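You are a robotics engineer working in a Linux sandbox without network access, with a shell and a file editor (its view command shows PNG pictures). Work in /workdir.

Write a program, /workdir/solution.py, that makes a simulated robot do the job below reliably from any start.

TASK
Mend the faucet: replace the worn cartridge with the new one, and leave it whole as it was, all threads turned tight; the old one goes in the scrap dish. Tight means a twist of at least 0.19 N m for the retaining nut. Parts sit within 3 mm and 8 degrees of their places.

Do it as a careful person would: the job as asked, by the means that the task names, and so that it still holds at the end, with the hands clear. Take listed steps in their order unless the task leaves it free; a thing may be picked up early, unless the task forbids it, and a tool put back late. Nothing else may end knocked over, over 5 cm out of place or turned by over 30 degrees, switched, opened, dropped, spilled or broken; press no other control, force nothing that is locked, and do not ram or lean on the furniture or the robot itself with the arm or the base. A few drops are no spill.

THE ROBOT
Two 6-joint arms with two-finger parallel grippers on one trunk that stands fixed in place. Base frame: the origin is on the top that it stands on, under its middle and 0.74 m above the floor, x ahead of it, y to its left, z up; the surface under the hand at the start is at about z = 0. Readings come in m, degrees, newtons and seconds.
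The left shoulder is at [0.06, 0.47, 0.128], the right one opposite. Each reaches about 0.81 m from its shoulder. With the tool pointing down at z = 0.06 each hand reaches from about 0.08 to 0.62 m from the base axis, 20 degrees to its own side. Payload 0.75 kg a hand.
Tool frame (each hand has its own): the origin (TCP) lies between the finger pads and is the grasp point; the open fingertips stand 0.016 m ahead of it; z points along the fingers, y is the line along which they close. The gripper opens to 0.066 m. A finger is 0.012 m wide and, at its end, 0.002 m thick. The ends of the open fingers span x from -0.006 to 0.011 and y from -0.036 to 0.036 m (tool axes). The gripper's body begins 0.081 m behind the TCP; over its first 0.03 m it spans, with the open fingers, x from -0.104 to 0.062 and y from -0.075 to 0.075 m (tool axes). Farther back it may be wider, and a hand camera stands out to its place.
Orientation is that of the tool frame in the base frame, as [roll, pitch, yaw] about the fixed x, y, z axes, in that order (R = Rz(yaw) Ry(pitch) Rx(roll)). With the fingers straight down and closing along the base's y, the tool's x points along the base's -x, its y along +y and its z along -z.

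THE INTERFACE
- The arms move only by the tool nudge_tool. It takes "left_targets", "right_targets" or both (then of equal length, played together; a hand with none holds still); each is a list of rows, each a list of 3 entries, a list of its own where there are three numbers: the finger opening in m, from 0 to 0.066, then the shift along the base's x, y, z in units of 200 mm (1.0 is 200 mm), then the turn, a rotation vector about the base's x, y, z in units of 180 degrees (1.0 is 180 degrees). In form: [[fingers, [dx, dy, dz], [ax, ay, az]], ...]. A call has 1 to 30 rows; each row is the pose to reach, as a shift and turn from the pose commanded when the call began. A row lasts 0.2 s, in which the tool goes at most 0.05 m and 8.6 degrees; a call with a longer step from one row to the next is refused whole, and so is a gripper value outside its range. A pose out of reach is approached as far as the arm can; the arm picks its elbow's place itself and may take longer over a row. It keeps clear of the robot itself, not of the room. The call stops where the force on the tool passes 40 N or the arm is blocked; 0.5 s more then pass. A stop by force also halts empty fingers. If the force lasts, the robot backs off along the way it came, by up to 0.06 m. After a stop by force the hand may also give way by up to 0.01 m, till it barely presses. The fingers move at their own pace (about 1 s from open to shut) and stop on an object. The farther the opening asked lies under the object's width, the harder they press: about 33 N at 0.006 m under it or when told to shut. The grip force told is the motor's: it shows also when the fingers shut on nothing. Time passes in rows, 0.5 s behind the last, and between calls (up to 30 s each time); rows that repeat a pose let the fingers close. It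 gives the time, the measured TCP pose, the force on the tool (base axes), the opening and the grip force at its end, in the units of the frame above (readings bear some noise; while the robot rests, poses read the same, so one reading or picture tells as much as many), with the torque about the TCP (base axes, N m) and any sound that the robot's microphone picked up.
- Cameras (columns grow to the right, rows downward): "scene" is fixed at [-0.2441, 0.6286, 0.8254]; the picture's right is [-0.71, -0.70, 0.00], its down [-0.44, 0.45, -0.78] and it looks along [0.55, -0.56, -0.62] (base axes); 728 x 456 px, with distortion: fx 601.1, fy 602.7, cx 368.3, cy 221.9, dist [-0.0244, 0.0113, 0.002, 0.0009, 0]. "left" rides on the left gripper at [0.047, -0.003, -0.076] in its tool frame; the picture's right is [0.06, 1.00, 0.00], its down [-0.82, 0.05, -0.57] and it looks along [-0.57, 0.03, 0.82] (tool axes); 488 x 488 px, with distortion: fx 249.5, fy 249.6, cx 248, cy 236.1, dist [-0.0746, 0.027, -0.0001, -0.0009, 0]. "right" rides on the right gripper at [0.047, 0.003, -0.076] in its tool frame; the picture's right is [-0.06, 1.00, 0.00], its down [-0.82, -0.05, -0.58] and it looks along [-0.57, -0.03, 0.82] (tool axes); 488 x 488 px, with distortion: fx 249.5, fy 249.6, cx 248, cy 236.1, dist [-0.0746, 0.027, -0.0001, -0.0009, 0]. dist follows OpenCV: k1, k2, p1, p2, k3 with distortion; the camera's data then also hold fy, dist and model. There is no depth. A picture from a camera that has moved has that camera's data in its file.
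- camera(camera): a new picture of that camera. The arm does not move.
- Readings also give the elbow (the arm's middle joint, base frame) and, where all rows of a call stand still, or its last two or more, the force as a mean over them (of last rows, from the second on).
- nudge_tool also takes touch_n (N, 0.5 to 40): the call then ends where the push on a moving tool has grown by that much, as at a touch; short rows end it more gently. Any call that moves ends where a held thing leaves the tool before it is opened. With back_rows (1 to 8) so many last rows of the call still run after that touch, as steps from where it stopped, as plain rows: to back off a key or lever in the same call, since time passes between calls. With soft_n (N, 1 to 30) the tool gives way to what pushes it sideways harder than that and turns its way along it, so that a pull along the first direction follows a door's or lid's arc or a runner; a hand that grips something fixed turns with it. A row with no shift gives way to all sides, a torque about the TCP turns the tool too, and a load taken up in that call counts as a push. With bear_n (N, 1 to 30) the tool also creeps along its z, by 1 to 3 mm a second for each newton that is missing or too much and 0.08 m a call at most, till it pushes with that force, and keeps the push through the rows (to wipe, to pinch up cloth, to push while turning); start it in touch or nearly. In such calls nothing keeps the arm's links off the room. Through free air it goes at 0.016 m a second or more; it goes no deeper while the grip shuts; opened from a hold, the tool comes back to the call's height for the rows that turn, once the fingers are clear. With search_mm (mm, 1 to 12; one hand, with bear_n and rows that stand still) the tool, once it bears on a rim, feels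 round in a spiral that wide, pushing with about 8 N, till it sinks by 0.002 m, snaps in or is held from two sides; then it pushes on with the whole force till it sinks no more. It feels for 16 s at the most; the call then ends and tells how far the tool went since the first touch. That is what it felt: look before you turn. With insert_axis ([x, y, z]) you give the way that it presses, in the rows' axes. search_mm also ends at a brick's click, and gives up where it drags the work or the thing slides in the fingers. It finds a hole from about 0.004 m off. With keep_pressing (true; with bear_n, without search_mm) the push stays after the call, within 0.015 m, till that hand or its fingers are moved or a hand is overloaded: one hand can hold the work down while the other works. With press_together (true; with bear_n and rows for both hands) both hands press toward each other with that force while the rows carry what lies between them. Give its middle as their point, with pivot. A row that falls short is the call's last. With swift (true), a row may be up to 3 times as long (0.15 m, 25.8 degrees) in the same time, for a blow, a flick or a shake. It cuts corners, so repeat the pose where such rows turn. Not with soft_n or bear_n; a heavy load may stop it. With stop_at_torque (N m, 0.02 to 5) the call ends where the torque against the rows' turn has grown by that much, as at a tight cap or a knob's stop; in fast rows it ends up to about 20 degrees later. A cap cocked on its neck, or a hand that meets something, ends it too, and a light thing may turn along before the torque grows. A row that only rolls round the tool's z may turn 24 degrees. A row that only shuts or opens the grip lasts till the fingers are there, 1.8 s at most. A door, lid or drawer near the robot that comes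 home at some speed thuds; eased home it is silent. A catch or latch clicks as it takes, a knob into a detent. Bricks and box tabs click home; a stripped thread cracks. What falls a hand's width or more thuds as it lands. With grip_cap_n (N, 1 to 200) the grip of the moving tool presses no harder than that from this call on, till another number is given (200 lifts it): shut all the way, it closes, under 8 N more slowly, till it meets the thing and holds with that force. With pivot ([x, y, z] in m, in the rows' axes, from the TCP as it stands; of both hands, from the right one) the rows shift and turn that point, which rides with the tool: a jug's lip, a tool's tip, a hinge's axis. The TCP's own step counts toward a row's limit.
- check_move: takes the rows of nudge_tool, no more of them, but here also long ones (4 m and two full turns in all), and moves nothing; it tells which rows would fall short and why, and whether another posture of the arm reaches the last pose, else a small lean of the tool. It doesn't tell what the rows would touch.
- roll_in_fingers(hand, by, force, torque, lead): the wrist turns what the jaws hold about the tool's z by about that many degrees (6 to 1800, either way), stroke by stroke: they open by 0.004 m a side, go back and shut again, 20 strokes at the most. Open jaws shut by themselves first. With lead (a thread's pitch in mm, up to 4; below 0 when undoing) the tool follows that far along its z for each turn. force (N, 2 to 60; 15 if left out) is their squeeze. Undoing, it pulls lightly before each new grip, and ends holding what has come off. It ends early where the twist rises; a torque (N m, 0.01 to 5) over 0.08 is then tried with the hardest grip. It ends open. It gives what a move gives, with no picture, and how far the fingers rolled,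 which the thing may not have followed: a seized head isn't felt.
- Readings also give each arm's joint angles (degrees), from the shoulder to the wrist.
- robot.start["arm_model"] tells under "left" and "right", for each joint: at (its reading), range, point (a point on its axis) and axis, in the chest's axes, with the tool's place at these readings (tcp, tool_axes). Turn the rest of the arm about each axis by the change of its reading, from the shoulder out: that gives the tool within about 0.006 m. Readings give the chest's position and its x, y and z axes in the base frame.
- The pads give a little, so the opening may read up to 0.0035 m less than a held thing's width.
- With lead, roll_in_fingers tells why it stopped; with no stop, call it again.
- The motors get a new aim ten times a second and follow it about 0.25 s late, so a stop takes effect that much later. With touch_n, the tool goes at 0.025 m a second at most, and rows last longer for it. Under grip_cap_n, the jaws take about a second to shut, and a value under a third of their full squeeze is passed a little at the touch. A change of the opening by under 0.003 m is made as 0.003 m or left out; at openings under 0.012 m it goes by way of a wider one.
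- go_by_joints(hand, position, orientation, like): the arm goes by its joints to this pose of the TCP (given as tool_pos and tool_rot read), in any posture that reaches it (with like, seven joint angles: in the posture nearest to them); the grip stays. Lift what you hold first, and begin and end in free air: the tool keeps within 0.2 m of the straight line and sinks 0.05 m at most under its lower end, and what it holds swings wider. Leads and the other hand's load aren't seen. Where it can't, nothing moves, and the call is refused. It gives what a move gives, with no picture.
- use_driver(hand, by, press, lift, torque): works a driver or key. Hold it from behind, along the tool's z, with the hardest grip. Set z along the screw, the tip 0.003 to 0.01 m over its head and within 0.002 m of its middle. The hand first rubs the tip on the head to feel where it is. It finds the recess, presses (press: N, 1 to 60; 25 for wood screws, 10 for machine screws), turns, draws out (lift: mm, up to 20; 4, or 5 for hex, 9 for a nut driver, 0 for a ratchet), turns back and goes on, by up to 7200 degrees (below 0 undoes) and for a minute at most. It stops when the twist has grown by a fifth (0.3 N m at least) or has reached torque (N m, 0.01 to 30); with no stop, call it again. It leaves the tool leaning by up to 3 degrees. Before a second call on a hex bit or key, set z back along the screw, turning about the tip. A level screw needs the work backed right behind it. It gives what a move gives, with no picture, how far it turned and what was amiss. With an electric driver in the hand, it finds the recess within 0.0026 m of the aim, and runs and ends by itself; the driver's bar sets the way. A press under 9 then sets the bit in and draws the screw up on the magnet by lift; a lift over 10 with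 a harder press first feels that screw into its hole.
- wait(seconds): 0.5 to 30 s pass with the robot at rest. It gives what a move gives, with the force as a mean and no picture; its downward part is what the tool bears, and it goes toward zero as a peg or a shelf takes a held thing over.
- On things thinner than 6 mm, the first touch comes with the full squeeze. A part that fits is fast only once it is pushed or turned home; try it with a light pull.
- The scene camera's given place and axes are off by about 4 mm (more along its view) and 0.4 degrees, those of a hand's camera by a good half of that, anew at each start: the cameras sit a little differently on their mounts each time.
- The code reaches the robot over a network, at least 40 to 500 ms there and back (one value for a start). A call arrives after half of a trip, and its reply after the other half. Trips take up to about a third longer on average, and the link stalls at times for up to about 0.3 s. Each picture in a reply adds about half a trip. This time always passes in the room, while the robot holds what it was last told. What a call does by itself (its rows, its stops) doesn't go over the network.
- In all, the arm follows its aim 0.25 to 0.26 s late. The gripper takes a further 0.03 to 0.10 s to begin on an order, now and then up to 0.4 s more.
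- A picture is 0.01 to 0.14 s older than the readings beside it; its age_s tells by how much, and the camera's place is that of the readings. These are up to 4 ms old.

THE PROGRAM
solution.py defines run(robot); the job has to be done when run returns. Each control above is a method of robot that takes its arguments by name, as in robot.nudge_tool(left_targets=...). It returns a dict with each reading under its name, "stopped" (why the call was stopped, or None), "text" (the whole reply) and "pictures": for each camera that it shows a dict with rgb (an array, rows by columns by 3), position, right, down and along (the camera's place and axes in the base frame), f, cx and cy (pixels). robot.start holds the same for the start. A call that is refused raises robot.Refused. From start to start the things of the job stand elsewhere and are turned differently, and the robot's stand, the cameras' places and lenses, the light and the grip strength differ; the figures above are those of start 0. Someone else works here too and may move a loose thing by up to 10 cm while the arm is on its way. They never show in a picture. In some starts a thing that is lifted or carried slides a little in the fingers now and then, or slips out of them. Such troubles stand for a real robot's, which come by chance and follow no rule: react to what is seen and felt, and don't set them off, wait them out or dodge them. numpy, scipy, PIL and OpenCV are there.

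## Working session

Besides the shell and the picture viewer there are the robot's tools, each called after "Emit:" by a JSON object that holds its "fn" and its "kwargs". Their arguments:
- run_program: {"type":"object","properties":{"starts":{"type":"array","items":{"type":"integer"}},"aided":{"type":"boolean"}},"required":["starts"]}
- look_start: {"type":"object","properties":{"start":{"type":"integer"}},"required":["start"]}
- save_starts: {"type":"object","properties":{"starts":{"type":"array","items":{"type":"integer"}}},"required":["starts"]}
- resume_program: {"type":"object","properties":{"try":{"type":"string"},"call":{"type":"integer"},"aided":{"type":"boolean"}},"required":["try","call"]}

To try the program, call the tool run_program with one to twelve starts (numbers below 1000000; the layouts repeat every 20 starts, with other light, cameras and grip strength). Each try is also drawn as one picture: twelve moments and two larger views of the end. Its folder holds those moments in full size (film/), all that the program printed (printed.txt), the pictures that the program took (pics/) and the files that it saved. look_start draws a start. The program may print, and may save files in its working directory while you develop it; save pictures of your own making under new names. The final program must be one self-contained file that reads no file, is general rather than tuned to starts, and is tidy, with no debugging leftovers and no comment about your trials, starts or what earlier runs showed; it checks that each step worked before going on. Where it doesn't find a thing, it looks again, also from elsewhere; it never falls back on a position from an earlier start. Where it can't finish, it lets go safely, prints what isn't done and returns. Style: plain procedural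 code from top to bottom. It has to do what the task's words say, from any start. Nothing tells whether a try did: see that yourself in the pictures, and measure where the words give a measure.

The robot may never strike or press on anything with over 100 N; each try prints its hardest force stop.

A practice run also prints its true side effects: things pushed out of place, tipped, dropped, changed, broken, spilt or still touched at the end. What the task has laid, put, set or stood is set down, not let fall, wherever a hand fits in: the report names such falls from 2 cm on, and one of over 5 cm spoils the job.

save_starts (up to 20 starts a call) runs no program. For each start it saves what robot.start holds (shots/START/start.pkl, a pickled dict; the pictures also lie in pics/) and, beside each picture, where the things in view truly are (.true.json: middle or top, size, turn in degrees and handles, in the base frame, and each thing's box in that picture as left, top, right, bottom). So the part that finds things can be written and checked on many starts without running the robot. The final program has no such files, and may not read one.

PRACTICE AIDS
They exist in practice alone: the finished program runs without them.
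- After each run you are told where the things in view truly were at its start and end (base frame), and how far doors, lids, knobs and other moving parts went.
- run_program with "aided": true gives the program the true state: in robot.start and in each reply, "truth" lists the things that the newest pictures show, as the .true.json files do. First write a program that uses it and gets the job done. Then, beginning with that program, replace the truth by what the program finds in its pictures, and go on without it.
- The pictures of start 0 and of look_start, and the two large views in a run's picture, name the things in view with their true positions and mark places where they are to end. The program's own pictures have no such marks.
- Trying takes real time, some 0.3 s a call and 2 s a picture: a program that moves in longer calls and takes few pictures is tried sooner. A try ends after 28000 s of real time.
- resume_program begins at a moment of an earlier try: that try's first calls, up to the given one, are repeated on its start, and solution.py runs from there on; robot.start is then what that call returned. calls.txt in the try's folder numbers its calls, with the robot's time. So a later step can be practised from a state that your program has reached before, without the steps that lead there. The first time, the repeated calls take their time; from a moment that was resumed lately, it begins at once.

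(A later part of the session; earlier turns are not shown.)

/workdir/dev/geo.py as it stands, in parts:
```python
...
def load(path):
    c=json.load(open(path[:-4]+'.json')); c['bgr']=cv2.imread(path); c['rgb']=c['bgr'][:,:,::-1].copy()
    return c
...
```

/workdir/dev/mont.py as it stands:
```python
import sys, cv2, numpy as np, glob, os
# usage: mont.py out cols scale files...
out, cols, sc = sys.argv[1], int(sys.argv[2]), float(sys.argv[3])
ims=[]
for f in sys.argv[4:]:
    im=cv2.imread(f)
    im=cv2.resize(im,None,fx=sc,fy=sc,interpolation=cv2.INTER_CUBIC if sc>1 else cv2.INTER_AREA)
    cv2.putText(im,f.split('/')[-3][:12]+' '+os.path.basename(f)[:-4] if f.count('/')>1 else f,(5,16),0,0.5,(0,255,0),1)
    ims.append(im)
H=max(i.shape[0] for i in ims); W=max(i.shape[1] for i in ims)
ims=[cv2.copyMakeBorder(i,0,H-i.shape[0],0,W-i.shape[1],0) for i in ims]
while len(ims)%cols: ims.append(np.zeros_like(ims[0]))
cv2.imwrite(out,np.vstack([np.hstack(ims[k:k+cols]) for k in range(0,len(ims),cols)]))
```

```bash
cd /workdir; cat > dev/core.py <<'EOF'
import cv2
import numpy as np
from scipy.optimize import least_squares
from scipy.spatial.transform import Rotation

JOINTS = [0, 1, 3, 4, 5, 6]
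UP = np.array([0.0, 0.0, 1.0])


def turn(vector):
    return cv2.Rodrigues(np.asarray(vector, float))[0]


def turn_between(new, old):
    return Rotation.from_matrix(new @ old.T).as_rotvec()


def square_up(matrix):
    u, _, v = np.linalg.svd(matrix)
    return u @ v


def down(yaw, lean=0.0):
    """Fingers down, the camera looking toward yaw; lean swings the fingers that way."""
    return turn(UP * np.radians(yaw)) @ turn([0, -np.radians(lean), 0]) @ np.diag([-1.0, 1.0, -1.0])


def read_pose(reply, hand):
    rot = Rotation.from_euler("xyz", reply[hand + "_tool_rot"], degrees=True).as_matrix()
    return rot, np.array(reply[hand + "_tool_pos"], float)


def camera_pose(picture):
    return square_up(np.array([picture["right"], picture["down"], picture["along"]]).T), np.array(picture["position"], float)


def make_arm(start, hand):
    model, chest = start["arm_model"][hand], np.array(start["chest position"])
    axes = np.array(model["axis"])[JOINTS]
    rot, pos = read_pose(start, hand)
    arm = dict(hand=hand, axes=axes / np.linalg.norm(axes, axis=1, keepdims=True),
               points=np.array(model["point"])[JOINTS] + chest, at=np.radians(model["at"])[JOINTS],
               limits=np.radians(model["range"])[JOINTS], tcp=np.array(model["tcp"]) + chest,
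               tool=square_up(np.array(model["tool_axes"]).T), offset=np.zeros(6), mount=np.zeros(6),
               slack=np.zeros(6), opening=0.066)
    cam_rot, cam_pos = camera_pose(start["pictures"][hand])
    arm["camera"] = rot.T @ cam_rot, rot.T @ (cam_pos - pos)
    return arm


def forward(arm, q, jacobian=False):
    rot, pos, axes, points = np.eye(3), np.zeros(3), [], []
    for axis, point, angle in zip(arm["axes"], arm["points"], q - arm["at"]):
        axes.append(rot @ axis)
        points.append(rot @ point + pos)
        rot = rot @ turn(axis * angle)
        pos = points[-1] - rot @ point
    tcp = rot @ arm["tcp"] + pos
    if jacobian:
        return rot @ arm["tool"], tcp, np.vstack([np.cross(axes, tcp - np.array(points)).T, np.array(axes).T])
    return rot @ arm["tool"], tcp


def inverse(arm, rot, pos, q):
    """Joint angles near q that give the pose, or None."""
    for _ in range(60):
        now_rot, now_pos, jac = forward(arm, q, True)
        miss = np.r_[pos - now_pos, turn_between(rot, now_rot)]
        if np.abs(miss).max() < 1e-6:
            return q
        step = np.linalg.solve(jac.T @ jac + 1e-6 * np.eye(6), jac.T @ miss)
        q = q + step / max(1.0, np.abs(step).max() / 0.4)
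    return None


def make_view(arm, picture, reply):
    rot, pos = camera_pose(picture)
    rot = rot @ arm["camera"][0].T
    q = np.radians(reply[arm["hand"] + "_joint angles"])[JOINTS]
    exact = inverse(arm, rot, pos - rot @ arm["camera"][1], q)
    view = dict(picture, q=q if exact is None else exact)
    view["rot"], view["pos"] = true_camera(arm, view["q"])
    return view


def true_camera(arm, q):
    rot, pos = forward(arm, q + arm["offset"])
    return rot @ arm["camera"][0] @ turn(arm["mount"][:3]), pos + rot @ (arm["camera"][1] + arm["mount"][3:])


def lens(view):
    return np.array([[view["f"], 0, view["cx"]], [0, view.get("fy", view["f"]), view["cy"]], [0, 0, 1.0]]), \
        np.array(view.get("dist", np.zeros(5)), float)


def project(view, points):
    local = (np.asarray(points, float) - view["pos"]) @ view["rot"]
    matrix, (k1, k2, p1, p2, k3) = lens(view)
    depth = np.maximum(local[..., 2], 1e-3)
    x, y = local[..., 0] / depth, local[..., 1] / depth
    r = np.minimum(x * x + y * y, 3.0)
    gain = 1 + r * (k1 + r * (k2 + r * k3))
    return np.stack([matrix[0, 0] * (x * gain + 2 * p1 * x * y + p2 * (r + 2 * x * x)) + matrix[0, 2],
                     matrix[1, 1] * (y * gain + 2 * p2 * x * y + p1 * (r + 2 * y * y)) + matrix[1, 2]], -1)


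def local_rays(view, pixels):
    flat = cv2.undistortPointsIter(np.asarray(pixels, float).reshape(-1, 1, 2), *lens(view), None, None, (3, 20, 1e-8))
    rays = np.c_[flat.reshape(-1, 2), np.ones(len(flat))]
    return rays / np.linalg.norm(rays, axis=1, keepdims=True)


def at_height(view, pixels, z):
    rays = local_rays(view, pixels) @ view["rot"].T
    return view["pos"] + rays * ((z - view["pos"][2]) / rays[:, 2:])


def match_views(views):
    """Pairs of rays that show the same spot: (first view, second view, first ray, second ray)."""
    bright = np.median([v["rgb"].max(2) for v in views], 0)
    mask = cv2.erode((bright > 0.45 * np.percentile(bright, 75)).astype(np.uint8), np.ones((9, 9)))
    sift = cv2.SIFT_create(2000, contrastThreshold=0.01, enable_precise_upscale=True)
    found = []
    for view in views:
        spots, codes = sift.detectAndCompute(cv2.cvtColor(view["rgb"], cv2.COLOR_RGB2GRAY), mask)
        found.append((local_rays(view, [s.pt for s in spots]), np.sqrt(codes / codes.sum(1, keepdims=True))))
    pairs = []
    for i, (rays_a, codes_a) in enumerate(found):
        for j, (rays_b, codes_b) in enumerate(found[:i]):
            gap = np.sqrt(np.maximum(2 - 2 * codes_a @ codes_b.T, 0))
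            best, two = gap.argmin(1), np.partition(gap, 1, axis=1)
            a = np.flatnonzero((two[:, 0] < 0.75 * two[:, 1]) & (gap.argmin(0)[best] == np.arange(len(best))))
            pairs.append(np.c_[np.full(len(a), i), np.full(len(a), j), rays_a[a], rays_b[best[a]]])
    pairs = np.vstack(pairs)
    return pairs[:, 0].astype(int), pairs[:, 1].astype(int), pairs[:, 2:5], pairs[:, 5:]


def calibrate(arm, views, pairs=None):
    """Fits the joints' offsets, the camera's mount and the table's height to the pictures."""
    first, second, rays_a, rays_b = pairs or match_views(views)

    def misses(x):
        arm["offset"], arm["mount"] = np.r_[0, x[:5]], x[5:11]
        rot, pos = map(np.array, zip(*[true_camera(arm, v["q"]) for v in views]))
        a, b = np.einsum("nij,nj->ni", rot[first], rays_a), np.einsum("nij,nj->ni", rot[second], rays_b)
        base = pos[second] - pos[first]
        plane_a, plane_b = np.cross(base, a), np.cross(base, b)
        across = (plane_a * b).sum(1) / np.sqrt((plane_a ** 2).sum(1) + (plane_b ** 2).sum(1))
        spot = pos[first] + a * (x[11] - pos[first, 2:]) / np.minimum(a[:, 2:], -0.05) - pos[second]
        along = (np.cross(b, spot) * plane_b).sum(1) / np.linalg.norm(spot, axis=1) / np.linalg.norm(plane_b, axis=1)
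        return 250 * across, 180 * along, np.maximum(a[:, 2], b[:, 2]) < -0.5

    spread = np.r_[np.radians([0.7, 0.7, 4, 0.7, 4, 0.25, 0.25, 0.25]), 0.002, 0.002, 0.002, 0.01]
    x = np.zeros(12)
    for scale, flat in [(4, 0), (2, 0), (1, 0), (0.5, 0), (0.4, 4), (0.4, 2), (0.4, 1), (0.3, 0.6), (0.3, 0.4), (0.3, 0.4)]:
        across, along, steep = misses(x)
        weight = 1 / (1 + (across / scale) ** 2 / 4)
        on_table = steep * weight / (1 + (along / flat) ** 2 / 4) / flat if flat else 0 * weight

        def cost(y):
            across, along, _ = misses(y * spread)
            return np.r_[across * weight / scale / 2, along * on_table / 2, y]

        x = least_squares(cost, x / spread, max_nfev=4).x * spread
    across, along, steep = misses(x)
    arm["table"] = x[11]
    for view in views:
        view["rot"], view["pos"] = true_camera(arm, view["q"])
    return int((abs(across) < 0.7).sum()), int((steep & (abs(across) < 0.7) & (abs(along) < 0.8)).sum()), len(across)
EOF
cat > dev/tcal.py <<'EOF'
import sys,pickle,time; sys.path.insert(0,'/workdir/dev')
from core import *
np.set_printoptions(precision=2,suppress=True,linewidth=200)
def logviews(run,h):
    log=pickle.load(open(f'/workdir/runs/{run}/log.pkl','rb')); arm=make_arm(log[0][2],h); V=[]
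    for name,k,r in log:
        if 'clock' in r: last=r
        if name=='camera' and h in r['pictures']: V.append(make_view(arm,r['pictures'][h],last))
    return arm,V
if __name__=='__main__':
  for run in sys.argv[1:]:
    arm,V=logviews(run,'right'); rng=np.random.default_rng(0)
    for k in range(7):
        idx=list(rng.choice(31,7,replace=False))+list(31+rng.choice(24,3,replace=False)) if k else range(0,56,2)
        t=time.time(); n=calibrate(arm,[V[i] for i in idx])
        print(n,np.degrees(arm['offset']),np.degrees(arm['mount'][:3]),arm['mount'][3:]*1000,round(arm['table']*1000,1),round(time.time()-t,1))
EOF
python3 dev/tcal.py 003_start0 003_start5
```

```text
(10155, 3381, 16015) [ 0.    0.44 -0.63 -3.39 -0.13 -3.28] [ 0.1  -0.21 -0.13] [-1.12 -2.15  0.11] 1.2 6.8
(1277, 537, 1912) [ 0.    0.56 -0.61 -3.4  -0.23 -3.31] [ 0.14 -0.2  -0.12] [-1.41 -2.24  0.52] -0.1 1.5
(1172, 483, 1863) [ 0.    0.16 -0.53 -3.43 -0.22 -3.27] [ 0.08 -0.17 -0.1 ] [-0.97 -2.47  0.01] 2.5 1.4
(1280, 527, 1979) [ 0.    0.41 -0.73 -3.37 -0.14 -3.34] [ 0.16 -0.21 -0.13] [-1.39 -2.25  0.78] 1.0 1.5
(1225, 591, 1977) [ 0.    0.45 -0.65 -3.43 -0.09 -3.23] [ 0.07 -0.18 -0.1 ] [-0.9  -2.67  0.31] 1.2 1.4
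(1186, 438, 1930) [ 0.    0.45 -0.61 -3.4  -0.16 -3.27] [ 0.12 -0.18 -0.11] [-1.22 -2.32  0.32] 0.7 1.4
(1590, 558, 2346) [ 0.    0.43 -0.55 -3.37 -0.13 -3.28] [ 0.05 -0.22 -0.13] [-0.89 -2.22  0.32] 0.7 1.5
(17492, 5883, 24668) [ 0.   -0.32 -0.78  3.35  0.24  0.76] [-0.16 -0.08 -0.05] [ 1.16  0.01 -0.2 ] 2.0 8.5
(2292, 913, 3227) [ 0.   -0.48 -0.49  3.4   0.09  0.78] [-0.15 -0.06 -0.04] [ 1.22 -0.2  -1.15] 1.9 1.6
(2051, 783, 2878) [ 0.   -0.84 -0.71  3.35  0.28  0.77] [-0.23 -0.09 -0.06] [ 1.65  0.04 -0.92] 5.4 1.4
(2212, 887, 3205) [ 0.   -0.45 -0.66  3.35  0.23  0.73] [-0.21 -0.05 -0.02] [ 1.17 -0.3  -0.06] 2.1 1.5
(2030, 990, 2846) [ 0.   -0.48 -0.72  3.35  0.06  0.59] [-0.17 -0.09 -0.06] [ 1.42  0.04 -1.65] 3.4 1.5
(1920, 682, 2796) [ 0.   -0.49 -0.79  3.33  0.33  0.63] [-0.08 -0.05 -0.03] [ 0.58 -0.44 -0.85] 3.6 1.4
(2618, 1018, 3477) [ 0.   -0.2  -0.79  3.36  0.23  0.79] [-0.17 -0.07 -0.04] [ 1.27 -0.08  0.04] 1.2 1.4
```

```bash
cd /workdir; cat > dev/track2.py <<'EOF'
import sys,pickle; sys.path.insert(0,'/workdir/dev')
from core import *
np.set_printoptions(precision=2,suppress=True,linewidth=200)
for run,N in [('003_start0',36),('003_start5',56),('004_start0',200)]:
    h='right'; log=pickle.load(open(f'/workdir/runs/{run}/log.pkl','rb')); st=log[0][2]; arm=make_arm(st,h)
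    Rc,pc=read_pose(st,h); qp=np.radians(st[h+'_joint angles'])[JOINTS]; D=[]
    for name,k,r in log[1:]:
        if name!='nudge_tool': continue
        row=k[h+'_targets'][-1]; pc=pc+np.array(row[1])*0.2; Rc=turn(np.array(row[2])*np.pi)@Rc
        q=inverse(arm,*read_pose(r,h),np.radians(r[h+'_joint angles'])[JOINTS]); qc=inverse(arm,Rc,pc,q)
        if qc is None: break
        Jc=forward(arm,q,True)[2]
        D.append((np.degrees(q-qp),np.degrees(qc-q),Jc[:3].T@r[h+'_ft_force'],Jc[3:].T@r[h+'_moment'])); qp=q
    D=np.array(D[:N]); print(run,len(D))
    for j in range(6):
        d,e=D[:,0,j],D[:,1,j]; ok=abs(d)>(1 if run<'004' else 0.12)
        c=np.polyfit(np.sign(d[ok]),e[ok],1); s=np.std(e[ok]-np.polyval(c,np.sign(d[ok])))
        A=np.c_[D[:,2,:3],D[:,3,3:],np.ones(len(D))]; w=np.linalg.lstsq(A,e,rcond=None)[0]
        print(j,'band,bias',c,'sd %.2f'%s,' by force',w,'sd %.2f'%np.std(e-A@w))
    if run>'004':
        for d in D[:32]: print(d[0],d[1],d[2][:3],d[3][3:])
EOF
python3 dev/track2.py
```

```text
003_start0 36
0 band,bias [ 0.32 -0.06] sd 0.36  by force [-0.58  0.08 -0.    1.18  0.43  2.15 -0.07] sd 0.37
1 band,bias [ 0.51 -0.31] sd 0.38  by force [ 0.15 -0.76  0.31  0.16 -1.46 -0.02 -0.06] sd 0.32
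2 band,bias [ 0.59 -0.18] sd 0.26  by force [-0.03 -0.05 -0.17 -0.51 -0.09 -0.18 -0.09] sd 0.27
3 band,bias [0.26 0.06] sd 0.59  by force [ 0.14  0.26 -0.09 -1.68 -0.02 -2.43 -0.17] sd 0.58
4 band,bias [ 0.17 -0.11] sd 0.28  by force [ 0.12  0.27 -0.03  0.88 -0.4  -0.04 -0.21] sd 0.26
5 band,bias [ 0.35 -0.03] sd 0.37  by force [-0.07 -0.52  0.12  0.14 -0.35 -3.26  0.15] sd 0.29
003_start5 56
0 band,bias [0.37 0.2 ] sd 0.30  by force [-0.63 -0.27  0.03  2.35 -0.61  2.08  0.24] sd 0.33
1 band,bias [ 0.45 -0.07] sd 0.42  by force [-0.06 -1.17  0.37 -1.41 -0.87 -0.71  0.15] sd 0.36
2 band,bias [ 0.55 -0.26] sd 0.31  by force [-0.04 -0.17 -0.21  1.19 -0.79  1.13 -0.19] sd 0.30
3 band,bias [ 0.32 -0.29] sd 0.42  by force [ 0.03  0.27 -0.08 -4.02 -0.71 -1.6  -0.36] sd 0.43
4 band,bias [ 0.27 -0.11] sd 0.36  by force [ 0.21  0.41 -0.02 -0.08 -0.51 -1.4  -0.22] sd 0.33
5 band,bias [0.34 0.24] sd 0.39  by force [ 0.04 -0.56  0.09  1.43  0.24 -2.93  0.33] sd 0.34
004_start0 105
0 band,bias [0.31 0.06] sd 0.06  by force [-0.56  0.05  0.   -0.15  0.03 -0.54  0.05] sd 0.13
1 band,bias [0.51 0.03] sd 0.14  by force [ 0.01 -0.64  0.29 -0.03 -0.09 -0.    0.13] sd 0.14
2 band,bias [ 0.5  -0.39] sd 0.14  by force [-0.02 -0.1  -0.18 -0.65  0.01  0.15 -0.33] sd 0.16
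3 band,bias [ 0.03 -0.  ] sd 0.09  by force [-0.07 -0.02  0.01 -0.54 -0.07  0.15 -0.09] sd 0.09
4 band,bias [0.11 0.02] sd 0.15  by force [-0.01 -0.04  0.03  0.39 -0.64  0.06  0.  ] sd 0.14
5 band,bias [0.26 0.01] sd 0.09  by force [-0.02 -0.02 -0.   -0.5  -0.23 -2.54 -0.02] sd 0.12
[58.3   7.22 -2.89  0.12 -5.19 -0.84] [ 0.4   0.63 -0.99 -0.12  0.17 -0.41] [-0.04  0.69  2.82] [-0.06  0.14  0.14]
[ 0.5   0.83 -1.18 -0.19  0.47 -0.42] [ 0.26  0.25 -0.55 -0.02  0.01 -0.34] [-0.24  0.79  2.92] [ 0.05 -0.07  0.09]
[ 0.07  0.02 -0.08 -0.12 -0.13 -0.04] [ 0.09  0.03 -0.28  0.17 -0.16 -0.29] [-0.06 -0.04  0.79] [0.05 0.12 0.1 ]
[-0.03 -0.01  0.05  0.36 -0.57  0.01] [-0.05 -0.18 -0.06 -0.    0.24 -0.25] [ 0.2   0.09 -0.79] [-0.1   0.01  0.03]
[ 0.03 -0.01  0.09 -0.08  0.23  0.03] [-0.22 -0.38  0.07 -0.1   0.41 -0.23] [ 0.16 -0.35 -2.16] [ 0.03 -0.12  0.03]
[-0.12 -0.01  0.05 -0.08  0.27 -0.12] [-0.28 -0.57  0.15 -0.11  0.32 -0.09] [ 0.33 -0.14 -2.51] [-0.06 -0.09  0.1 ]
[-0.16  0.   -0.    0.01  0.2  -0.05] [-0.19 -0.76  0.24 -0.14  0.03  0.1 ] [ 0.4  -0.13 -2.36] [-0.08 -0.13 -0.01]
[-0.01 -0.59  9.69 -0.01 -9.3   0.08] [-0.08 -0.58  0.46 -0.15 -0.56  0.24] [-0.14 -0.15 -2.82] [ 0.    0.07 -0.1 ]
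[ 0.02 -0.07  0.31 -0.15 -0.93  0.14] [ 0.02 -0.13 -0.1  -0.02  0.03  0.12] [-0.   -0.12 -1.63] [ 0.08  0.11 -0.11]
[ 0.   -0.07  0.12  0.22  0.24 -0.02] [ 0.1   0.27 -0.4  -0.1   0.14  0.11] [ 0.04 -0.15  0.53] [-0.03 -0.08  0.01]
[ 0.02 -0.01  0.01 -0.   -0.    0.02] [ 0.17  0.67 -0.72 -0.18  0.26  0.08] [-0.19 -0.15  0.4 ] [-0.11  0.09  0.01]
[-0.01  0.22 -0.02 -0.28  0.02  0.11] [ 0.25  0.86 -1.02  0.02  0.35 -0.05] [-0.46  0.29  2.05] [ 0.03  0.11 -0.13]
[ 0.06  0.3  -0.06  0.02 -0.04  0.06] [ 0.27  0.75 -1.25  0.2   0.49 -0.24] [-0.18  0.77  3.12] [-0.06 -0.07  0.04]
[ 0.01  0.25 -0.61  0.11  0.46 -0.1 ] [ 0.29  0.39 -0.88  0.28  0.16 -0.32] [-0.5   0.72  3.1 ] [-0.04 -0.09  0.04]
[-20.76   0.67  19.69   0.2  -21.61   7.98] [-0.36  0.77 -0.04  0.14 -0.15  0.09] [ 0.06 -1.56 -1.66] [-0.01  0.08 -0.13]
[-0.82  0.78  0.26 -0.03 -0.22  0.09] [-0.37  0.64 -0.03  0.02 -0.01  0.22] [ 0.4  -1.09 -1.04] [ 0.01 -0.05 -0.11]
[-0.23 -0.03  0.19  0.02 -0.06 -0.04] [-0.2   0.69 -0.09 -0.08  0.02  0.44] [ 0.36 -1.2  -1.35] [-0.01  0.06 -0.02]
[-0.03  0.04 -0.01  0.02  0.06 -0.04] [-0.    0.69 -0.14 -0.21 -0.01  0.69] [ 0.15 -1.12 -1.1 ] [-0.02  0.01 -0.04]
[ 0.03 -0.04  0.07 -0.46 -0.04  0.72] [ 0.17  0.73 -0.25  0.11 -0.    0.23] [-0.5  -1.26 -1.65] [ 0.    0.14 -0.09]
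[ 0.08  0.06  0.01  0.35 -0.04 -0.07] [ 0.26  0.71 -0.37  0.08  0.04 -0.17] [ 0.25 -0.28  0.3 ] [-0.02 -0.11  0.1 ]
[-0.01 -0.01  0.01  0.05  0.19 -0.33] [ 0.36  0.69 -0.5   0.01 -0.1  -0.23] [-0.25 -0.38  0.11] [ 0.04 -0.11  0.1 ]
[ 12.42  -3.4  -14.64   0.02  18.86 -17.65] [ 0.29 -0.24 -0.93 -0.13  0.15 -0.39] [-0.26  1.43  1.54] [-0.04 -0.05  0.11]
[ 0.02 -0.65 -0.64  0.07  0.5  -0.29] [ 0.31 -0.5  -0.76 -0.3  -0.08 -0.15] [-0.31  1.97  1.54] [ 0.07 -0.11  0.07]
[-0.01 -0.18 -0.01 -0.38 -0.04  0.03] [ 0.34 -0.61 -0.56 -0.1  -0.25  0.05] [-0.22  1.45  0.92] [0.07 0.11 0.04]
[ 0.11 -0.29 -0.09 -0.03 -0.42  0.11] [ 0.25 -0.43 -0.27  0.13  0.    0.14] [-0.28  0.39 -1.2 ] [-0.03  0.1  -0.12]
[ 0.02 -0.01 -0.01  0.1   0.03  0.01] [ 0.09 -0.31 -0.37  0.03 -0.02 -0.01] [-0.14  0.7   0.76] [-0.05 -0.1  -0.02]
[-0.05  0.02 -0.06  0.1   0.05 -0.06] [ 0.   -0.23 -0.43 -0.06 -0.06 -0.09] [0.28 0.97 0.98] [-0.1  -0.1   0.05]
[ 0.   -0.03 -0.01 -0.    0.04  0.  ] [-0.15 -0.09 -0.55 -0.06 -0.08 -0.24] [0.06 1.22 1.8 ] [-0.04 -0.08  0.07]
[-0.03 -0.02  0.    0.    0.02 -0.03] [-0.25  0.04 -0.67 -0.06 -0.09 -0.34] [0.61 0.83 1.42] [-0.06 -0.1   0.11]
[-0.19  0.03 -0.03  0.    0.   -0.29] [-0.2   0.12 -0.75 -0.06 -0.08 -0.19] [0.46 0.94 2.38] [-0.06 -0.15  0.09]
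[-0.01 -0.04  0.01  0.01 -0.07 -0.01] [-0.33  0.27 -0.88 -0.06 -0.   -0.32] [0.39 0.98 2.4 ] [-0.04 -0.11  0.1 ]
[-0.23  0.03 -0.15  0.    0.12 -0.23] [-0.24  0.35 -0.86 -0.06 -0.11 -0.23] [0.3  0.69 2.6 ] [-0.05 -0.02  0.09]
```

```bash
cd /workdir; cat >> dev/core.py <<'EOF'


BAND = np.radians([0.30, 0.48, 0.52, 0.06, 0.14, 0.25])


def note(arm, reply):
    arm["reply"] = reply
    q = np.radians(reply[arm["hand"] + "_joint angles"])[JOINTS]
    exact = inverse(arm, *read_pose(reply, arm["hand"]), q)
    arm["q"] = q if exact is None else exact
    return reply


def tool(arm):
    return forward(arm, arm["q"] + arm["offset"])


def reading(arm, name):
    return arm["reply"][arm["hand"] + "_" + name]


def play(robot, arm, path, hold=0, **options):
    """Runs the joints through a path, each led by its dead band."""
    start, slack, last, rows = arm["q"], arm["slack"], arm["q"], []
    rot0, pos0 = forward(arm, start + BAND * slack)
    lead = np.abs(path[-1] - start) > np.radians(0.04)
    for q in path:
        slack = np.where(lead, np.clip(slack + (q - last) * len(path) / np.radians(0.05), -1, 1), slack * 0.8)
        rot, pos = forward(arm, q + BAND * slack)
        rows.append([arm["opening"], ((pos - pos0) / 0.2).tolist(), (turn_between(rot, rot0) / np.pi).tolist()])
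        last = q
    reply = note(arm, robot.nudge_tool(**{arm["hand"] + "_targets": rows + rows[-1:] * hold}, **options))
    went = arm["q"] - start
    left = np.clip(slack + (last - arm["q"]) / BAND, -1, 1)
    arm["slack"] = np.where((went * slack > 0) & (np.abs(went) > np.radians(0.12)), 0.9 * np.sign(slack), left)
    return reply


def line(arm, rot, pos, step=0.03):
    rot0, pos0 = tool(arm)
    spin = turn_between(rot, rot0)
    count = int(min(28, max(np.linalg.norm(pos - pos0) / step, np.linalg.norm(spin) / np.radians(6.5)) + 1))
    q, path = arm["q"] + arm["offset"], []
    for part in np.arange(1, count + 1) / count:
        q = inverse(arm, turn(spin * part) @ rot0, pos0 + (pos - pos0) * part, q)
        if q is None:
            raise RuntimeError("out of reach")
        path.append(q - arm["offset"])
    return path


def move(robot, arm, rot, pos, step=0.03, **options):
    return play(robot, arm, line(arm, rot, np.asarray(pos, float), step), **options)


def settle(robot, arm, rot, pos, within=0.0005, tries=6):
    for _ in range(tries):
        now_rot, now_pos, jac = forward(arm, arm["q"] + arm["offset"], True)
        miss = np.r_[pos - now_pos, turn_between(rot, now_rot)]
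        if np.linalg.norm(miss[:2]) < within and abs(miss[2]) < 2 * within and np.linalg.norm(miss[3:]) < 20 * within:
            return True
        if np.linalg.norm(miss[:3]) > 0.008 or np.linalg.norm(miss[3:]) > 0.05:
            move(robot, arm, rot, pos)
            continue
        weight = np.array([1, 1, 0.5, 0.05, 0.05, 0.05])
        free = np.abs(np.linalg.solve(jac, miss)) > np.radians([0.2, 0.25, 0.25, 0, 0, 0.3])
        step = np.zeros(6)
        step[free] = np.linalg.lstsq(jac[:, free] * weight[:, None], miss * weight, rcond=None)[0]
        play(robot, arm, [arm["q"] + step], hold=1)
    return False


def look(robot, arm):
    return make_view(arm, robot.camera(camera=arm["hand"])["pictures"][arm["hand"]], arm["reply"])
EOF
cat > dev/spy.py <<'EOF'
import pickle, numpy as np
class Spy:
    """Wraps the robot, logs all calls."""
    def __init__(s,robot):
        s._r=robot; s.start=robot.start; s.Refused=robot.Refused; s.log=[('start',{},robot.start)]; s.truth=robot.start.get('truth')
    def __getattr__(s,name):
        f=getattr(s._r,name)
        def g(**k):
            r=f(**k); s.log.append((name,k,r))
            if r.get('truth') is not None: s.truth=r['truth']
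            return r
        return g
    def save(s): pickle.dump(s.log,open('log.pkl','wb'))
    def tell(s,*names):
        for t in s.truth or []:
            if 'centre' in t and (not names or any(n in t['name'] for n in names)): print('      T',t['name'],t['centre'],t['size'],t['yaw'],t['tilt'],t['foot_top_z'])
def extra(r): return [l for l in r['text'].split('\n') if not l.startswith(('clock','left_','right_','chest','right joints','left joints'))]
EOF
cat > solution.py <<'EOF'
import sys; sys.path.insert(0,'/workdir/dev')
from core import *
from spy import *
np.set_printoptions(precision=2,suppress=True,linewidth=200)
def run(robot):
    robot=Spy(robot); arm=make_arm(robot.start,'right'); note(arm,robot.start)
    rng=np.random.default_rng(0)
    def err(R,p): 
        r,t=tool(arm); return np.r_[(p-t)*1000,np.degrees(turn_between(R,r))]
    for i in range(12):
        p=np.array([rng.uniform(0.17,0.3),rng.uniform(-0.25,-0.16),rng.uniform(0.25,0.27)]); R=down(rng.uniform(0,90))
        move(robot,arm,R,p); print('move',err(R,p))
        n=len(robot.log); ok=settle(robot,arm,R,p); print('  settle',ok,len(robot.log)-n,err(R,p))
        for k in range(3):
            p=p-[0,0,0.015]; move(robot,arm,R,p,step=0.005); print('  down',err(R,p))
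        note(arm,robot.wait(seconds=2)); print('  wait',err(R,p))
    robot.save()
EOF
```

```text
(no output)
```

Emit:
{"fn": "run_program", "kwargs": {"starts": [3]}}

```text
start 3: the program ran to its end; ended at 161 s after 113 calls; force stops 0; side effects: none; picture: runs/005_start3/film.png
truly, at the start (base frame, m): faucet body middle [0.236, 0.026, 0.065], turned -69.0 degrees; new cartridge middle [0.349, 0.214, 0.042], turned -100.0 degrees; chrome shroud middle [0.253, -0.021, 0.143], turned -69.0 degrees; faucet handle middle [0.243, 0.006, 0.189], turned -69.0 degrees; worn cartridge middle [0.253, -0.021, 0.147], turned -69.0 degrees; scrap dish top [0.358, -0.317, 0.004], turned -75.0 degrees; scrap dish middle [0.358, -0.317, 0.014], turned -75.0 degrees; faucet leaflet middle [0.6, -0.022, 0.133], turned -91.0 degrees
truly, at the end (base frame, m): faucet body middle [0.236, 0.026, 0.065], turned -69.0 degrees; new cartridge middle [0.349, 0.214, 0.042], turned -100.0 degrees; chrome shroud middle [0.253, -0.021, 0.143], turned -69.0 degrees; faucet handle middle [0.243, 0.006, 0.189], turned -69.0 degrees; worn cartridge middle [0.253, -0.021, 0.147], turned -69.0 degrees; scrap dish top [0.358, -0.317, 0.004], turned -75.0 degrees; scrap dish middle [0.358, -0.317, 0.014], turned -75.0 degrees; faucet leaflet middle [0.6, -0.022, 0.133], turned -91.0 degrees
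    0.2   0.05]
move [-0.04 -0.88 -1.11 -0.34 -0.62 -0.09]
  settle True 2 [ 0.16  0.12 -0.61 -0.07 -0.12 -0.09]
  down [-0.24  0.52 -0.51  0.14  0.25  0.01]
  down [-0.34  0.52  1.29  0.26  0.18  0.11]
  down [ 0.26  0.62  0.39  0.03 -0.1   0.11]
  wait [ 0.36  0.82  0.89  0.03 -0.1   0.11]
move [-0.89 -0.47  0.59 -0.27 -0.47  0.04]
  settle True 2 [-0.19 -0.07  0.59  0.08  0.06 -0.36]
  down [ 1.21 -0.27 -0.71 -0.02 -0.14 -0.06]
  down [ 1.21  0.63  2.59 -0.02 -0.14 -0.16]
  down [-0.39  0.33 -0.21  0.14 -0.02 -0.16]
  wait [ 0.11  0.33  0.29  0.2  -0.1  -0.16]
move [-1.32 -0.81 -2.69 -0.2   0.24  0.45]
  settle True 5 [-0.42  0.19  0.41 -0.08  0.05  0.55]
  down [ 0.28  0.59  0.51  0.17 -0.11 -0.05]
  down [ 0.28  0.59 -0.09 -0.17  0.11 -0.05]
  down [-0.22 -0.21  1.31  0.17 -0.11  0.05]
  wait [-0.02 -0.01  1.81  0.26 -0.16  0.05]
move [-0.6  -1.07  0.24 -0.12 -0.7   0.07]
  settle True 2 [ 0.    0.43  0.24  0.3  -0.01 -0.42]
  down [ 0.1  -0.07 -0.46  0.01  0.2   0.28]
  down [ 0.5   0.03  0.94 -0.1  -0.1  -0.22]
  down [ 0.1   1.13  0.04  0.1  -0.    0.18]
  wait [-0.2   1.13  0.54  0.2  -0.11  0.28]
move [-0.48 -1.36  0.17  1.04  0.61 -0.3 ]
  settle False 6 [ 0.02  0.14 -1.13 -0.39 -0.15  0.3 ]
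  down [ 0.42 -0.96 -1.03 -0.38 -0.15 -0.4 ]
  down [ 0.52  0.14 -1.03 -0.22 -0.03  0.  ]
  down [0.32 1.04 1.77 0.02 0.14 0.1 ]
  wait [0.42 1.54 2.17 0.08 0.06 0.1 ]
move [-0.34 -1.07 -0.99  0.03  0.36 -0.48]
  settle True 3 [-0.24  0.43  0.31  0.32 -0.17 -0.08]
  down [-0.64 -0.37 -0.89  0.18 -0.13 -0.08]
  down [ 1.46 -0.27  0.01 -0.14  0.27  0.02]
  down [-0.34  0.53  1.11 -0.18 -0.09 -0.08]
  wait [-0.34  0.73  1.61 -0.18 -0.09  0.02]
move [ 0.06 -0.65  1.38  0.24 -0.2   0.2 ]
  settle False 6 [-0.24 -0.25  1.48  0.11 -0.17  0.1 ]
  down [ 0.46 -0.85  0.18 -0.22 -0.02 -0.1 ]
  down [-0.24  0.65 -1.32 -0.08  0.31 -0.3 ]
  down [ 0.06  0.35  0.58 -0.08 -0.05  0.3 ]
  wait [ 0.16  0.45  1.08 -0.03 -0.14  0.3 ]
move [ 0.3  -1.73 -0.21  0.24 -0.21  0.21]
  settle True 3 [-0.   -0.33  0.09 -0.09 -0.05  0.11]
  down [ 0.1   0.07 -2.31 -0.15  0.26  0.01]
  down [ 0.8   0.17  1.59 -0.12 -0.19 -0.09]
  down [ 1.6   0.27 -0.11 -0.04 -0.14 -0.09]
  wait [ 1.8   0.27  0.39  0.05 -0.09 -0.09]
move [-1.79 -0.57 -0.26 -0.19 -0.11  0.19]
  settle False 6 [ 0.31 -0.88  0.74 -0.17  0.11 -0.01]
  down [-0.29  0.13 -0.66 -0.25  0.17 -0.01]
  down [-0.49  1.42 -0.16  0.36 -0.    0.39]
  down [ 0.41 -0.67 -0.06  0.03  0.22 -0.11]
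  wait [ 0.51 -0.68  0.54  0.11  0.17 -0.21]
```

```bash
cd /workdir; head -30 runs/005_start3/printed.txt
```

```text
move [-0.49  0.88 -1.28  0.11 -0.2   0.09]
  settle False 6 [-1.79 -1.72 -1.38 -0.71  0.48  0.18]
  down [ 0.41  1.98  0.72  0.4  -0.09 -0.11]
  down [ 0.71  0.08 -1.28 -0.    0.   -0.01]
  down [-0.1   1.08  0.42 -0.2  -0.01 -0.11]
  wait [-0.09  1.28  0.92 -0.1  -0.   -0.11]
move [-0.57 -1.65  1.33 -0.18 -1.13 -0.04]
  settle False 6 [-0.47  0.05 -0.47 -0.41  0.3  -0.14]
  down [ 0.53  0.15  1.83  0.14 -0.17 -0.05]
  down [ 1.13  0.55 -2.27 -0.04 -0.09 -0.05]
  down [ 0.63  0.15  1.03 -0.18  0.08 -0.05]
  wait [ 0.63  0.35  1.83 -0.09  0.04 -0.05]
move [-0.73 -0.84 -4.58  1.49  0.91 -0.24]
  settle False 6 [-0.03 -0.24  0.82 -0.3  -0.   -0.15]
  down [ 0.37 -0.04  0.82  0.1  -0.2  -0.05]
  down [0.17 1.06 0.02 0.2  0.1  0.45]
  down [-0.33  0.06 -0.38 -0.1   0.2   0.05]
  wait [-0.43  0.16  0.32 -0.    0.2   0.05]
move [-0.04 -0.88 -1.11 -0.34 -0.62 -0.09]
  settle True 2 [ 0.16  0.12 -0.61 -0.07 -0.12 -0.09]
  down [-0.24  0.52 -0.51  0.14  0.25  0.01]
  down [-0.34  0.52  1.29  0.26  0.18  0.11]
  down [ 0.26  0.62  0.39  0.03 -0.1   0.11]
  wait [ 0.36  0.82  0.89  0.03 -0.1   0.11]
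move [-0.89 -0.47  0.59 -0.27 -0.47  0.04]
  settle True 2 [-0.19 -0.07  0.59  0.08  0.06 -0.36]
  down [ 1.21 -0.27 -0.71 -0.02 -0.14 -0.06]
  down [ 1.21  0.63  2.59 -0.02 -0.14 -0.16]
  down [-0.39  0.33 -0.21  0.14 -0.02 -0.16]
  wait [ 0.11  0.33  0.29  0.2  -0.1  -0.16]
```

```bash
cd /workdir; cat > dev/exp.py <<'EOF'
import pickle
from core import *
from spy import *
np.set_printoptions(precision=2,suppress=True,linewidth=200)
def state(arm,tag=''):
    r=arm['reply']; R,p=tool(arm); h=arm['hand']
    print(tag,'p',p*1000,'tilt',np.degrees(R[:2,2]),'yaw %.1f'%np.degrees(np.arctan2(-R[1,0],-R[0,0])),'F',r[h+'_ft_force'],'M',r[h+'_moment'],'w',r[h+'_width'],r[h+'_grip_force'],r['stopped'],r['clock'],extra(r))
def grip(robot,arm,w,**k):
    arm['opening']=w
    note(arm,robot.nudge_tool(**{arm['hand']+'_targets':[[w,[0,0,0],[0,0,0]]]*3},**k)); state(arm,'grip %.3f'%w)
def keep(name,*a): pickle.dump(a,open('/workdir/dev/%s.pkl'%name,'wb'))
def fetch(name): return pickle.load(open('/workdir/dev/%s.pkl'%name,'rb'))
def dots(view,guess):
    c=project(view,guess); rgb=cv2.GaussianBlur(view['rgb'].astype(np.float32),(0,0),1)+8
    yy,xx=np.mgrid[:488,:488]; near=np.hypot(xx-c[0],yy-c[1])<35; out=[]
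    for s in (rgb[...,2]-rgb[...,0], rgb[...,0]+rgb[...,2]*0.9-2.1*rgb[...,1]):
        s=(s-cv2.GaussianBlur(s,(0,0),5))*near
        y,x=np.unravel_index(s.argmax(),s.shape); w=np.maximum(s-0.4*s.max(),0)*(np.hypot(xx-x,yy-y)<7)
        out.append([(w*xx).sum()/w.sum(),(w*yy).sum()/w.sum()])
        near=np.hypot(xx-out[0][0],yy-out[0][1])<20
    return out
def tri(views,pix):
    A=np.zeros((3,3));b=np.zeros(3)
    for v,u in zip(views,pix):
        d=v['rot']@local_rays(v,[u])[0]; M=np.eye(3)-np.outer(d,d); A+=M; b+=M@v['pos']
    x=np.linalg.solve(A,b); return x,np.array([np.linalg.norm(project(v,x)-u) for v,u in zip(views,pix)])
EOF
cat > solution.py <<'EOF'
import sys; sys.path.insert(0,'/workdir/dev')
from exp import *
def run(robot):
    robot=Spy(robot); arm=make_arm(robot.start,'right'); note(arm,robot.start)
    T={t['name']:t for t in robot.start['truth']}
    c=np.array(T['chrome shroud']['centre'])*[1,1,0]; yaw=T['chrome shroud']['yaw']+180
    V=[]
    for p,y,l in [([0.3,-0.3,0.27],20,0),([0.22,-0.3,0.17],50,0),([0.3,-0.24,0.15],10,-10),(c+[0.02,-0.08,0.27],0,10),(c+[0.05,-0.04,0.26],40,-10),(c+[0,0,0.25],0,0),(c+[0,0,0.25],45,0),(c+[0,0,0.25],90,0),(c+[0,0,0.25],135,0),(c+[0,-0.03,0.25],90,-10)]:
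        move(robot,arm,down(y,l),p); V.append(look(robot,arm))
    print(calibrate(arm,V),np.degrees(arm['offset']),np.degrees(arm['mount'][:3]),arm['mount'][3:]*1000,arm['table'])
    D=[dots(v,c+[0,0,0.2]) for v in V[5:]]
    b,e=tri(V[5:],[d[0] for d in D]); print('blue',b*1000,e)
    r,e=tri(V[5:],[d[1] for d in D]); print('red',r*1000,e)
    c=(b+r)/2; print(c*1000,np.degrees(np.arctan2(*(b-r)[1::-1])))
    zt=c[2]; c[2]=0
    keep('s0',arm,c,yaw,V)
    R=down(yaw); settle(robot,arm,R,c+[0,0,0.24]); look(robot,arm)
    move(robot,arm,R,c+[0,0,0.187],step=0.01); settle(robot,arm,R,c+[0,0,0.187]); state(arm,'at hub'); look(robot,arm)
    grip(robot,arm,0.0); look(robot,arm)
    for k in range(5):
        move(robot,arm,R,c+[0,0,0.187+0.007*(k+1)],step=0.003); state(arm,'pull'); look(robot,arm); robot.tell('handle','body')
    move(robot,arm,R,c+[0,0,0.26]); state(arm,'up'); look(robot,arm); robot.camera(camera='scene'); robot.tell()
    robot.save()
EOF
```

```text
(no output)
```

Emit:
{"fn": "run_program", "kwargs": {"starts": [0], "aided": true}}

```text
start 0: the program ran to its end; ended at 71 s after 50 calls; force stops 0; side effects: mixer handle is still touched; picture: runs/006_start0/film.png
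truly, at the start (base frame, m): faucet body middle [0.183, -0.034, 0.065], turned -61.0 degrees; new cartridge middle [0.241, 0.24, 0.042], turned -70.0 degrees; chrome shroud middle [0.207, -0.078, 0.143], turned -61.0 degrees; faucet handle middle [0.193, -0.053, 0.189], turned -61.0 degrees; scrap dish top [0.297, -0.31, 0.004], turned -111.0 degrees; scrap dish middle [0.297, -0.31, 0.014], turned -111.0 degrees
truly, at the end (base frame, m): faucet body middle [0.183, -0.034, 0.065], turned -61.0 degrees; new cartridge middle [0.241, 0.24, 0.042], turned -70.0 degrees; chrome shroud middle [0.207, -0.078, 0.143], turned -61.0 degrees; retaining nut middle [0.207, -0.078, 0.14], turned -61.0 degrees; faucet handle middle [0.194, -0.051, 0.261], turned -61.0 degrees; worn cartridge middle [0.207, -0.077, 0.147], turned -61.0 degrees; scrap dish top [0.297, -0.31, 0.004], turned -111.0 degrees; faucet leaflet middle [0.505, -0.005, 0.133], turned -93.0 degrees; scrap dish middle [0.297, -0.31, 0.014], turned -111.0 degrees
 w 0.066 0.0 None 52.8 []
grip 0.000 p [217.38 -83.65 188.49] tilt [ 0.08 -0.21] yaw 119.1 F [0.1, 2.4, 1.9] M [-0.14, 0.15, -0.01] w 0.0272 33.4 None 55.9 []
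pull p [217.68 -83.37 191.48] tilt [ 0.04 -0.13] yaw 119.1 F [-3.3, -6.9, -5.3] M [0.02, -0.07, 0.02] w 0.0272 32.9 None 58.1 ['heard: pop']
      T faucet body [0.183, -0.034, 0.065] [0.24, 0.13, 0.129] -61.0 0 [0.0, 0.129]
      T faucet handle [0.193, -0.052, 0.192] [0.09, 0.032, 0.039] -61.0 0 [0.172, 0.211]
pull p [218.39 -81.9  203.9 ] tilt [0.18 0.06] yaw 118.7 F [-1.1, -4.5, -6.0] M [0.07, 0.04, 0.09] w 0.0272 33.2 None 60.5 []
      T faucet body [0.183, -0.034, 0.065] [0.24, 0.13, 0.129] -61.0 0 [0.0, 0.129]
      T faucet handle [0.194, -0.051, 0.204] [0.09, 0.032, 0.039] -61.0 0 [0.185, 0.224]
pull p [218.48 -81.81 205.89] tilt [0.14 0.15] yaw 118.8 F [-0.4, 0.0, -6.5] M [0.11, 0.02, -0.08] w 0.0272 33.6 None 62.7 []
      T faucet body [0.183, -0.034, 0.065] [0.24, 0.13, 0.129] -61.0 0 [0.0, 0.129]
      T faucet handle [0.194, -0.051, 0.206] [0.09, 0.032, 0.039] -61.0 0 [0.187, 0.226]
pull p [217.67 -82.13 216.15] tilt [-0.05  0.04] yaw 119.2 F [-0.5, -1.5, -5.1] M [-0.13, -0.01, -0.1] w 0.0272 32.8 None 65.2 []
      T faucet body [0.183, -0.034, 0.065] [0.24, 0.13, 0.129] -61.0 0 [0.0, 0.129]
      T faucet handle [0.193, -0.051, 0.217] [0.09, 0.032, 0.039] -61.0 0 [0.197, 0.236]
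pull p [217.36 -82.74 223.64] tilt [-0.1   0.12] yaw 119.2 F [-2.5, -3.2, -5.4] M [0.07, -0.07, -0.04] w 0.0272 33.3 None 67.4 []
      T faucet body [0.183, -0.034, 0.065] [0.24, 0.13, 0.129] -61.0 0 [0.0, 0.129]
      T faucet handle [0.193, -0.052, 0.224] [0.09, 0.032, 0.039] -61.0 0 [0.205, 0.244]
up p [218.17 -81.78 260.33] tilt [0.04 0.24] yaw 118.8 F [-3.7, -10.5, -6.7] M [0.11, 0.01, 0.07] w 0.0272 33.0 None 69.6 []
      T faucet body [0.183, -0.034, 0.065] [0.24, 0.13, 0.129] -61.0 0 [0.0, 0.129]
      T new cartridge [0.241, 0.24, 0.042] [0.035, 0.042, 0.084] -70.0 0 [0.0, 0.084]
      T chrome shroud [0.207, -0.078, 0.143] [0.059, 0.059, 0.034] -61.0 0 [0.126, 0.16]
      T retaining nut [0.207, -0.078, 0.14] [0.051, 0.051, 0.033] -61.0 0 [0.123, 0.156]
      T faucet handle [0.194, -0.051, 0.261] [0.09, 0.032, 0.039] -61.0 0 [0.241, 0.28]
      T worn cartridge [0.207, -0.077, 0.147] [0.035, 0.042, 0.084] -61.0 0 [0.105, 0.189]
      T faucet leaflet [0.505, -0.005, 0.133] [0.42, 0.193, 0.265] -93.0 0 [0.0, 0.265]
      T scrap dish [0.297, -0.31, 0.014] [0.13, 0.11, 0.028] -111.0 0 [0.0, 0.028]
```

```bash
cd /workdir; R=$(ls -d runs/* | tail -1); head -8 $R/printed.txt; tail -1 $R/calls.txt; python3 dev/mont.py v/a.png 3 1 $(ls $R/pics/*right.png | tail -9 | sed -n '1,3p;6p;8,9p')
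```

```text
(1096, 406, 1864) [ 0.    0.39 -0.57 -3.32 -0.15 -3.32] [ 0.01 -0.18 -0.11] [-0.59 -2.55  0.36] 0.001341576505550266
blue [220.15 -81.38 198.3 ] [0.29 0.09 0.4  0.27 0.13]
red [214.97 -84.13 198.3 ] [0.35 0.19 0.39 0.35 0.18]
[217.56 -82.75 198.3 ] 27.998303781677535
at hub p [217.67 -82.45 188.48] tilt [0.13 0.14] yaw 119.1 F [0.0, 0.9, -0.3] M [-0.05, 0.08, 0.0] w 0.066 0.0 None 52.8 []
grip 0.000 p [217.38 -83.65 188.49] tilt [ 0.08 -0.21] yaw 119.1 F [0.1, 2.4, 1.9] M [-0.14, 0.15, -0.01] w 0.0272 33.4 None 55.9 []
pull p [217.68 -83.37 191.48] tilt [ 0.04 -0.13] yaw 119.1 F [-3.3, -6.9, -5.3] M [0.02, -0.07, 0.02] w 0.0272 32.9 None 58.1 ['heard: pop']
      T faucet body [0.183, -0.034, 0.065] [0.24, 0.13, 0.129] -61.0 0 [0.0, 0.129]
50 70.8 s camera
```

View /workdir/v/a.png

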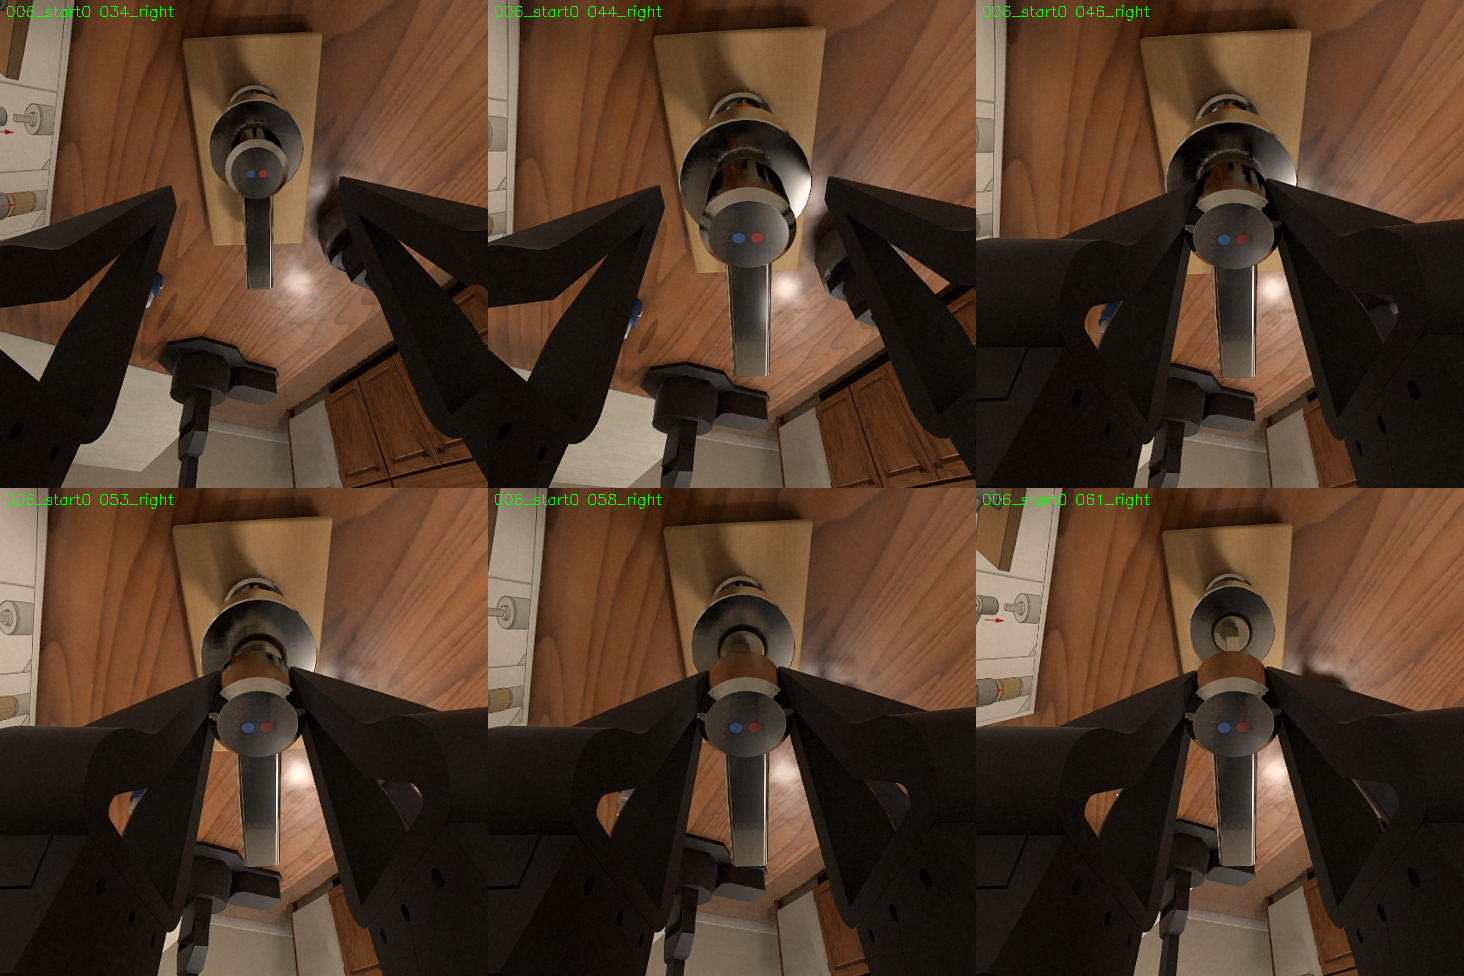

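```bash
cd /workdir; cat > solution.py <<'EOF'
import sys; sys.path.insert(0,'/workdir/dev')
from exp import *
def run(robot):
    robot=Spy(robot); arm,c,yaw,V=fetch('s0'); note(arm,robot.wait(seconds=0.5)); arm['opening']=0.0
    R=down(yaw); P=np.array([0.2,-0.23,0])
    move(robot,arm,down(60),P+[0,0,0.25]); move(robot,arm,down(60),P+[0,0,0.035]); state(arm,'over'); robot.tell()
    move(robot,arm,down(60),P+[0,0,0.012],step=0.003,touch_n=5); state(arm,'touch'); look(robot,arm); robot.tell('handle')
    grip(robot,arm,0.066); look(robot,arm); robot.tell('handle')
    move(robot,arm,down(60),P+[0,0,0.08]); look(robot,arm); robot.tell('handle')
    move(robot,arm,down(60),P+[0,0,0.25]); 
    move(robot,arm,R,c+[0,0,0.25]); look(robot,arm)
    settle(robot,arm,R,c+[0,0,0.19]); look(robot,arm)
    move(robot,arm,R,c+[0,0,0.15],step=0.005); state(arm,'at shroud'); look(robot,arm)
    grip(robot,arm,0.0); look(robot,arm)
    for k in range(3):
        move(robot,arm,R,c+[0,0,0.15+0.004*(k+1)],step=0.002); state(arm,'pull'); look(robot,arm); robot.tell('shroud','body','nut')
    robot.save()
EOF
```

```text
(no output)
```

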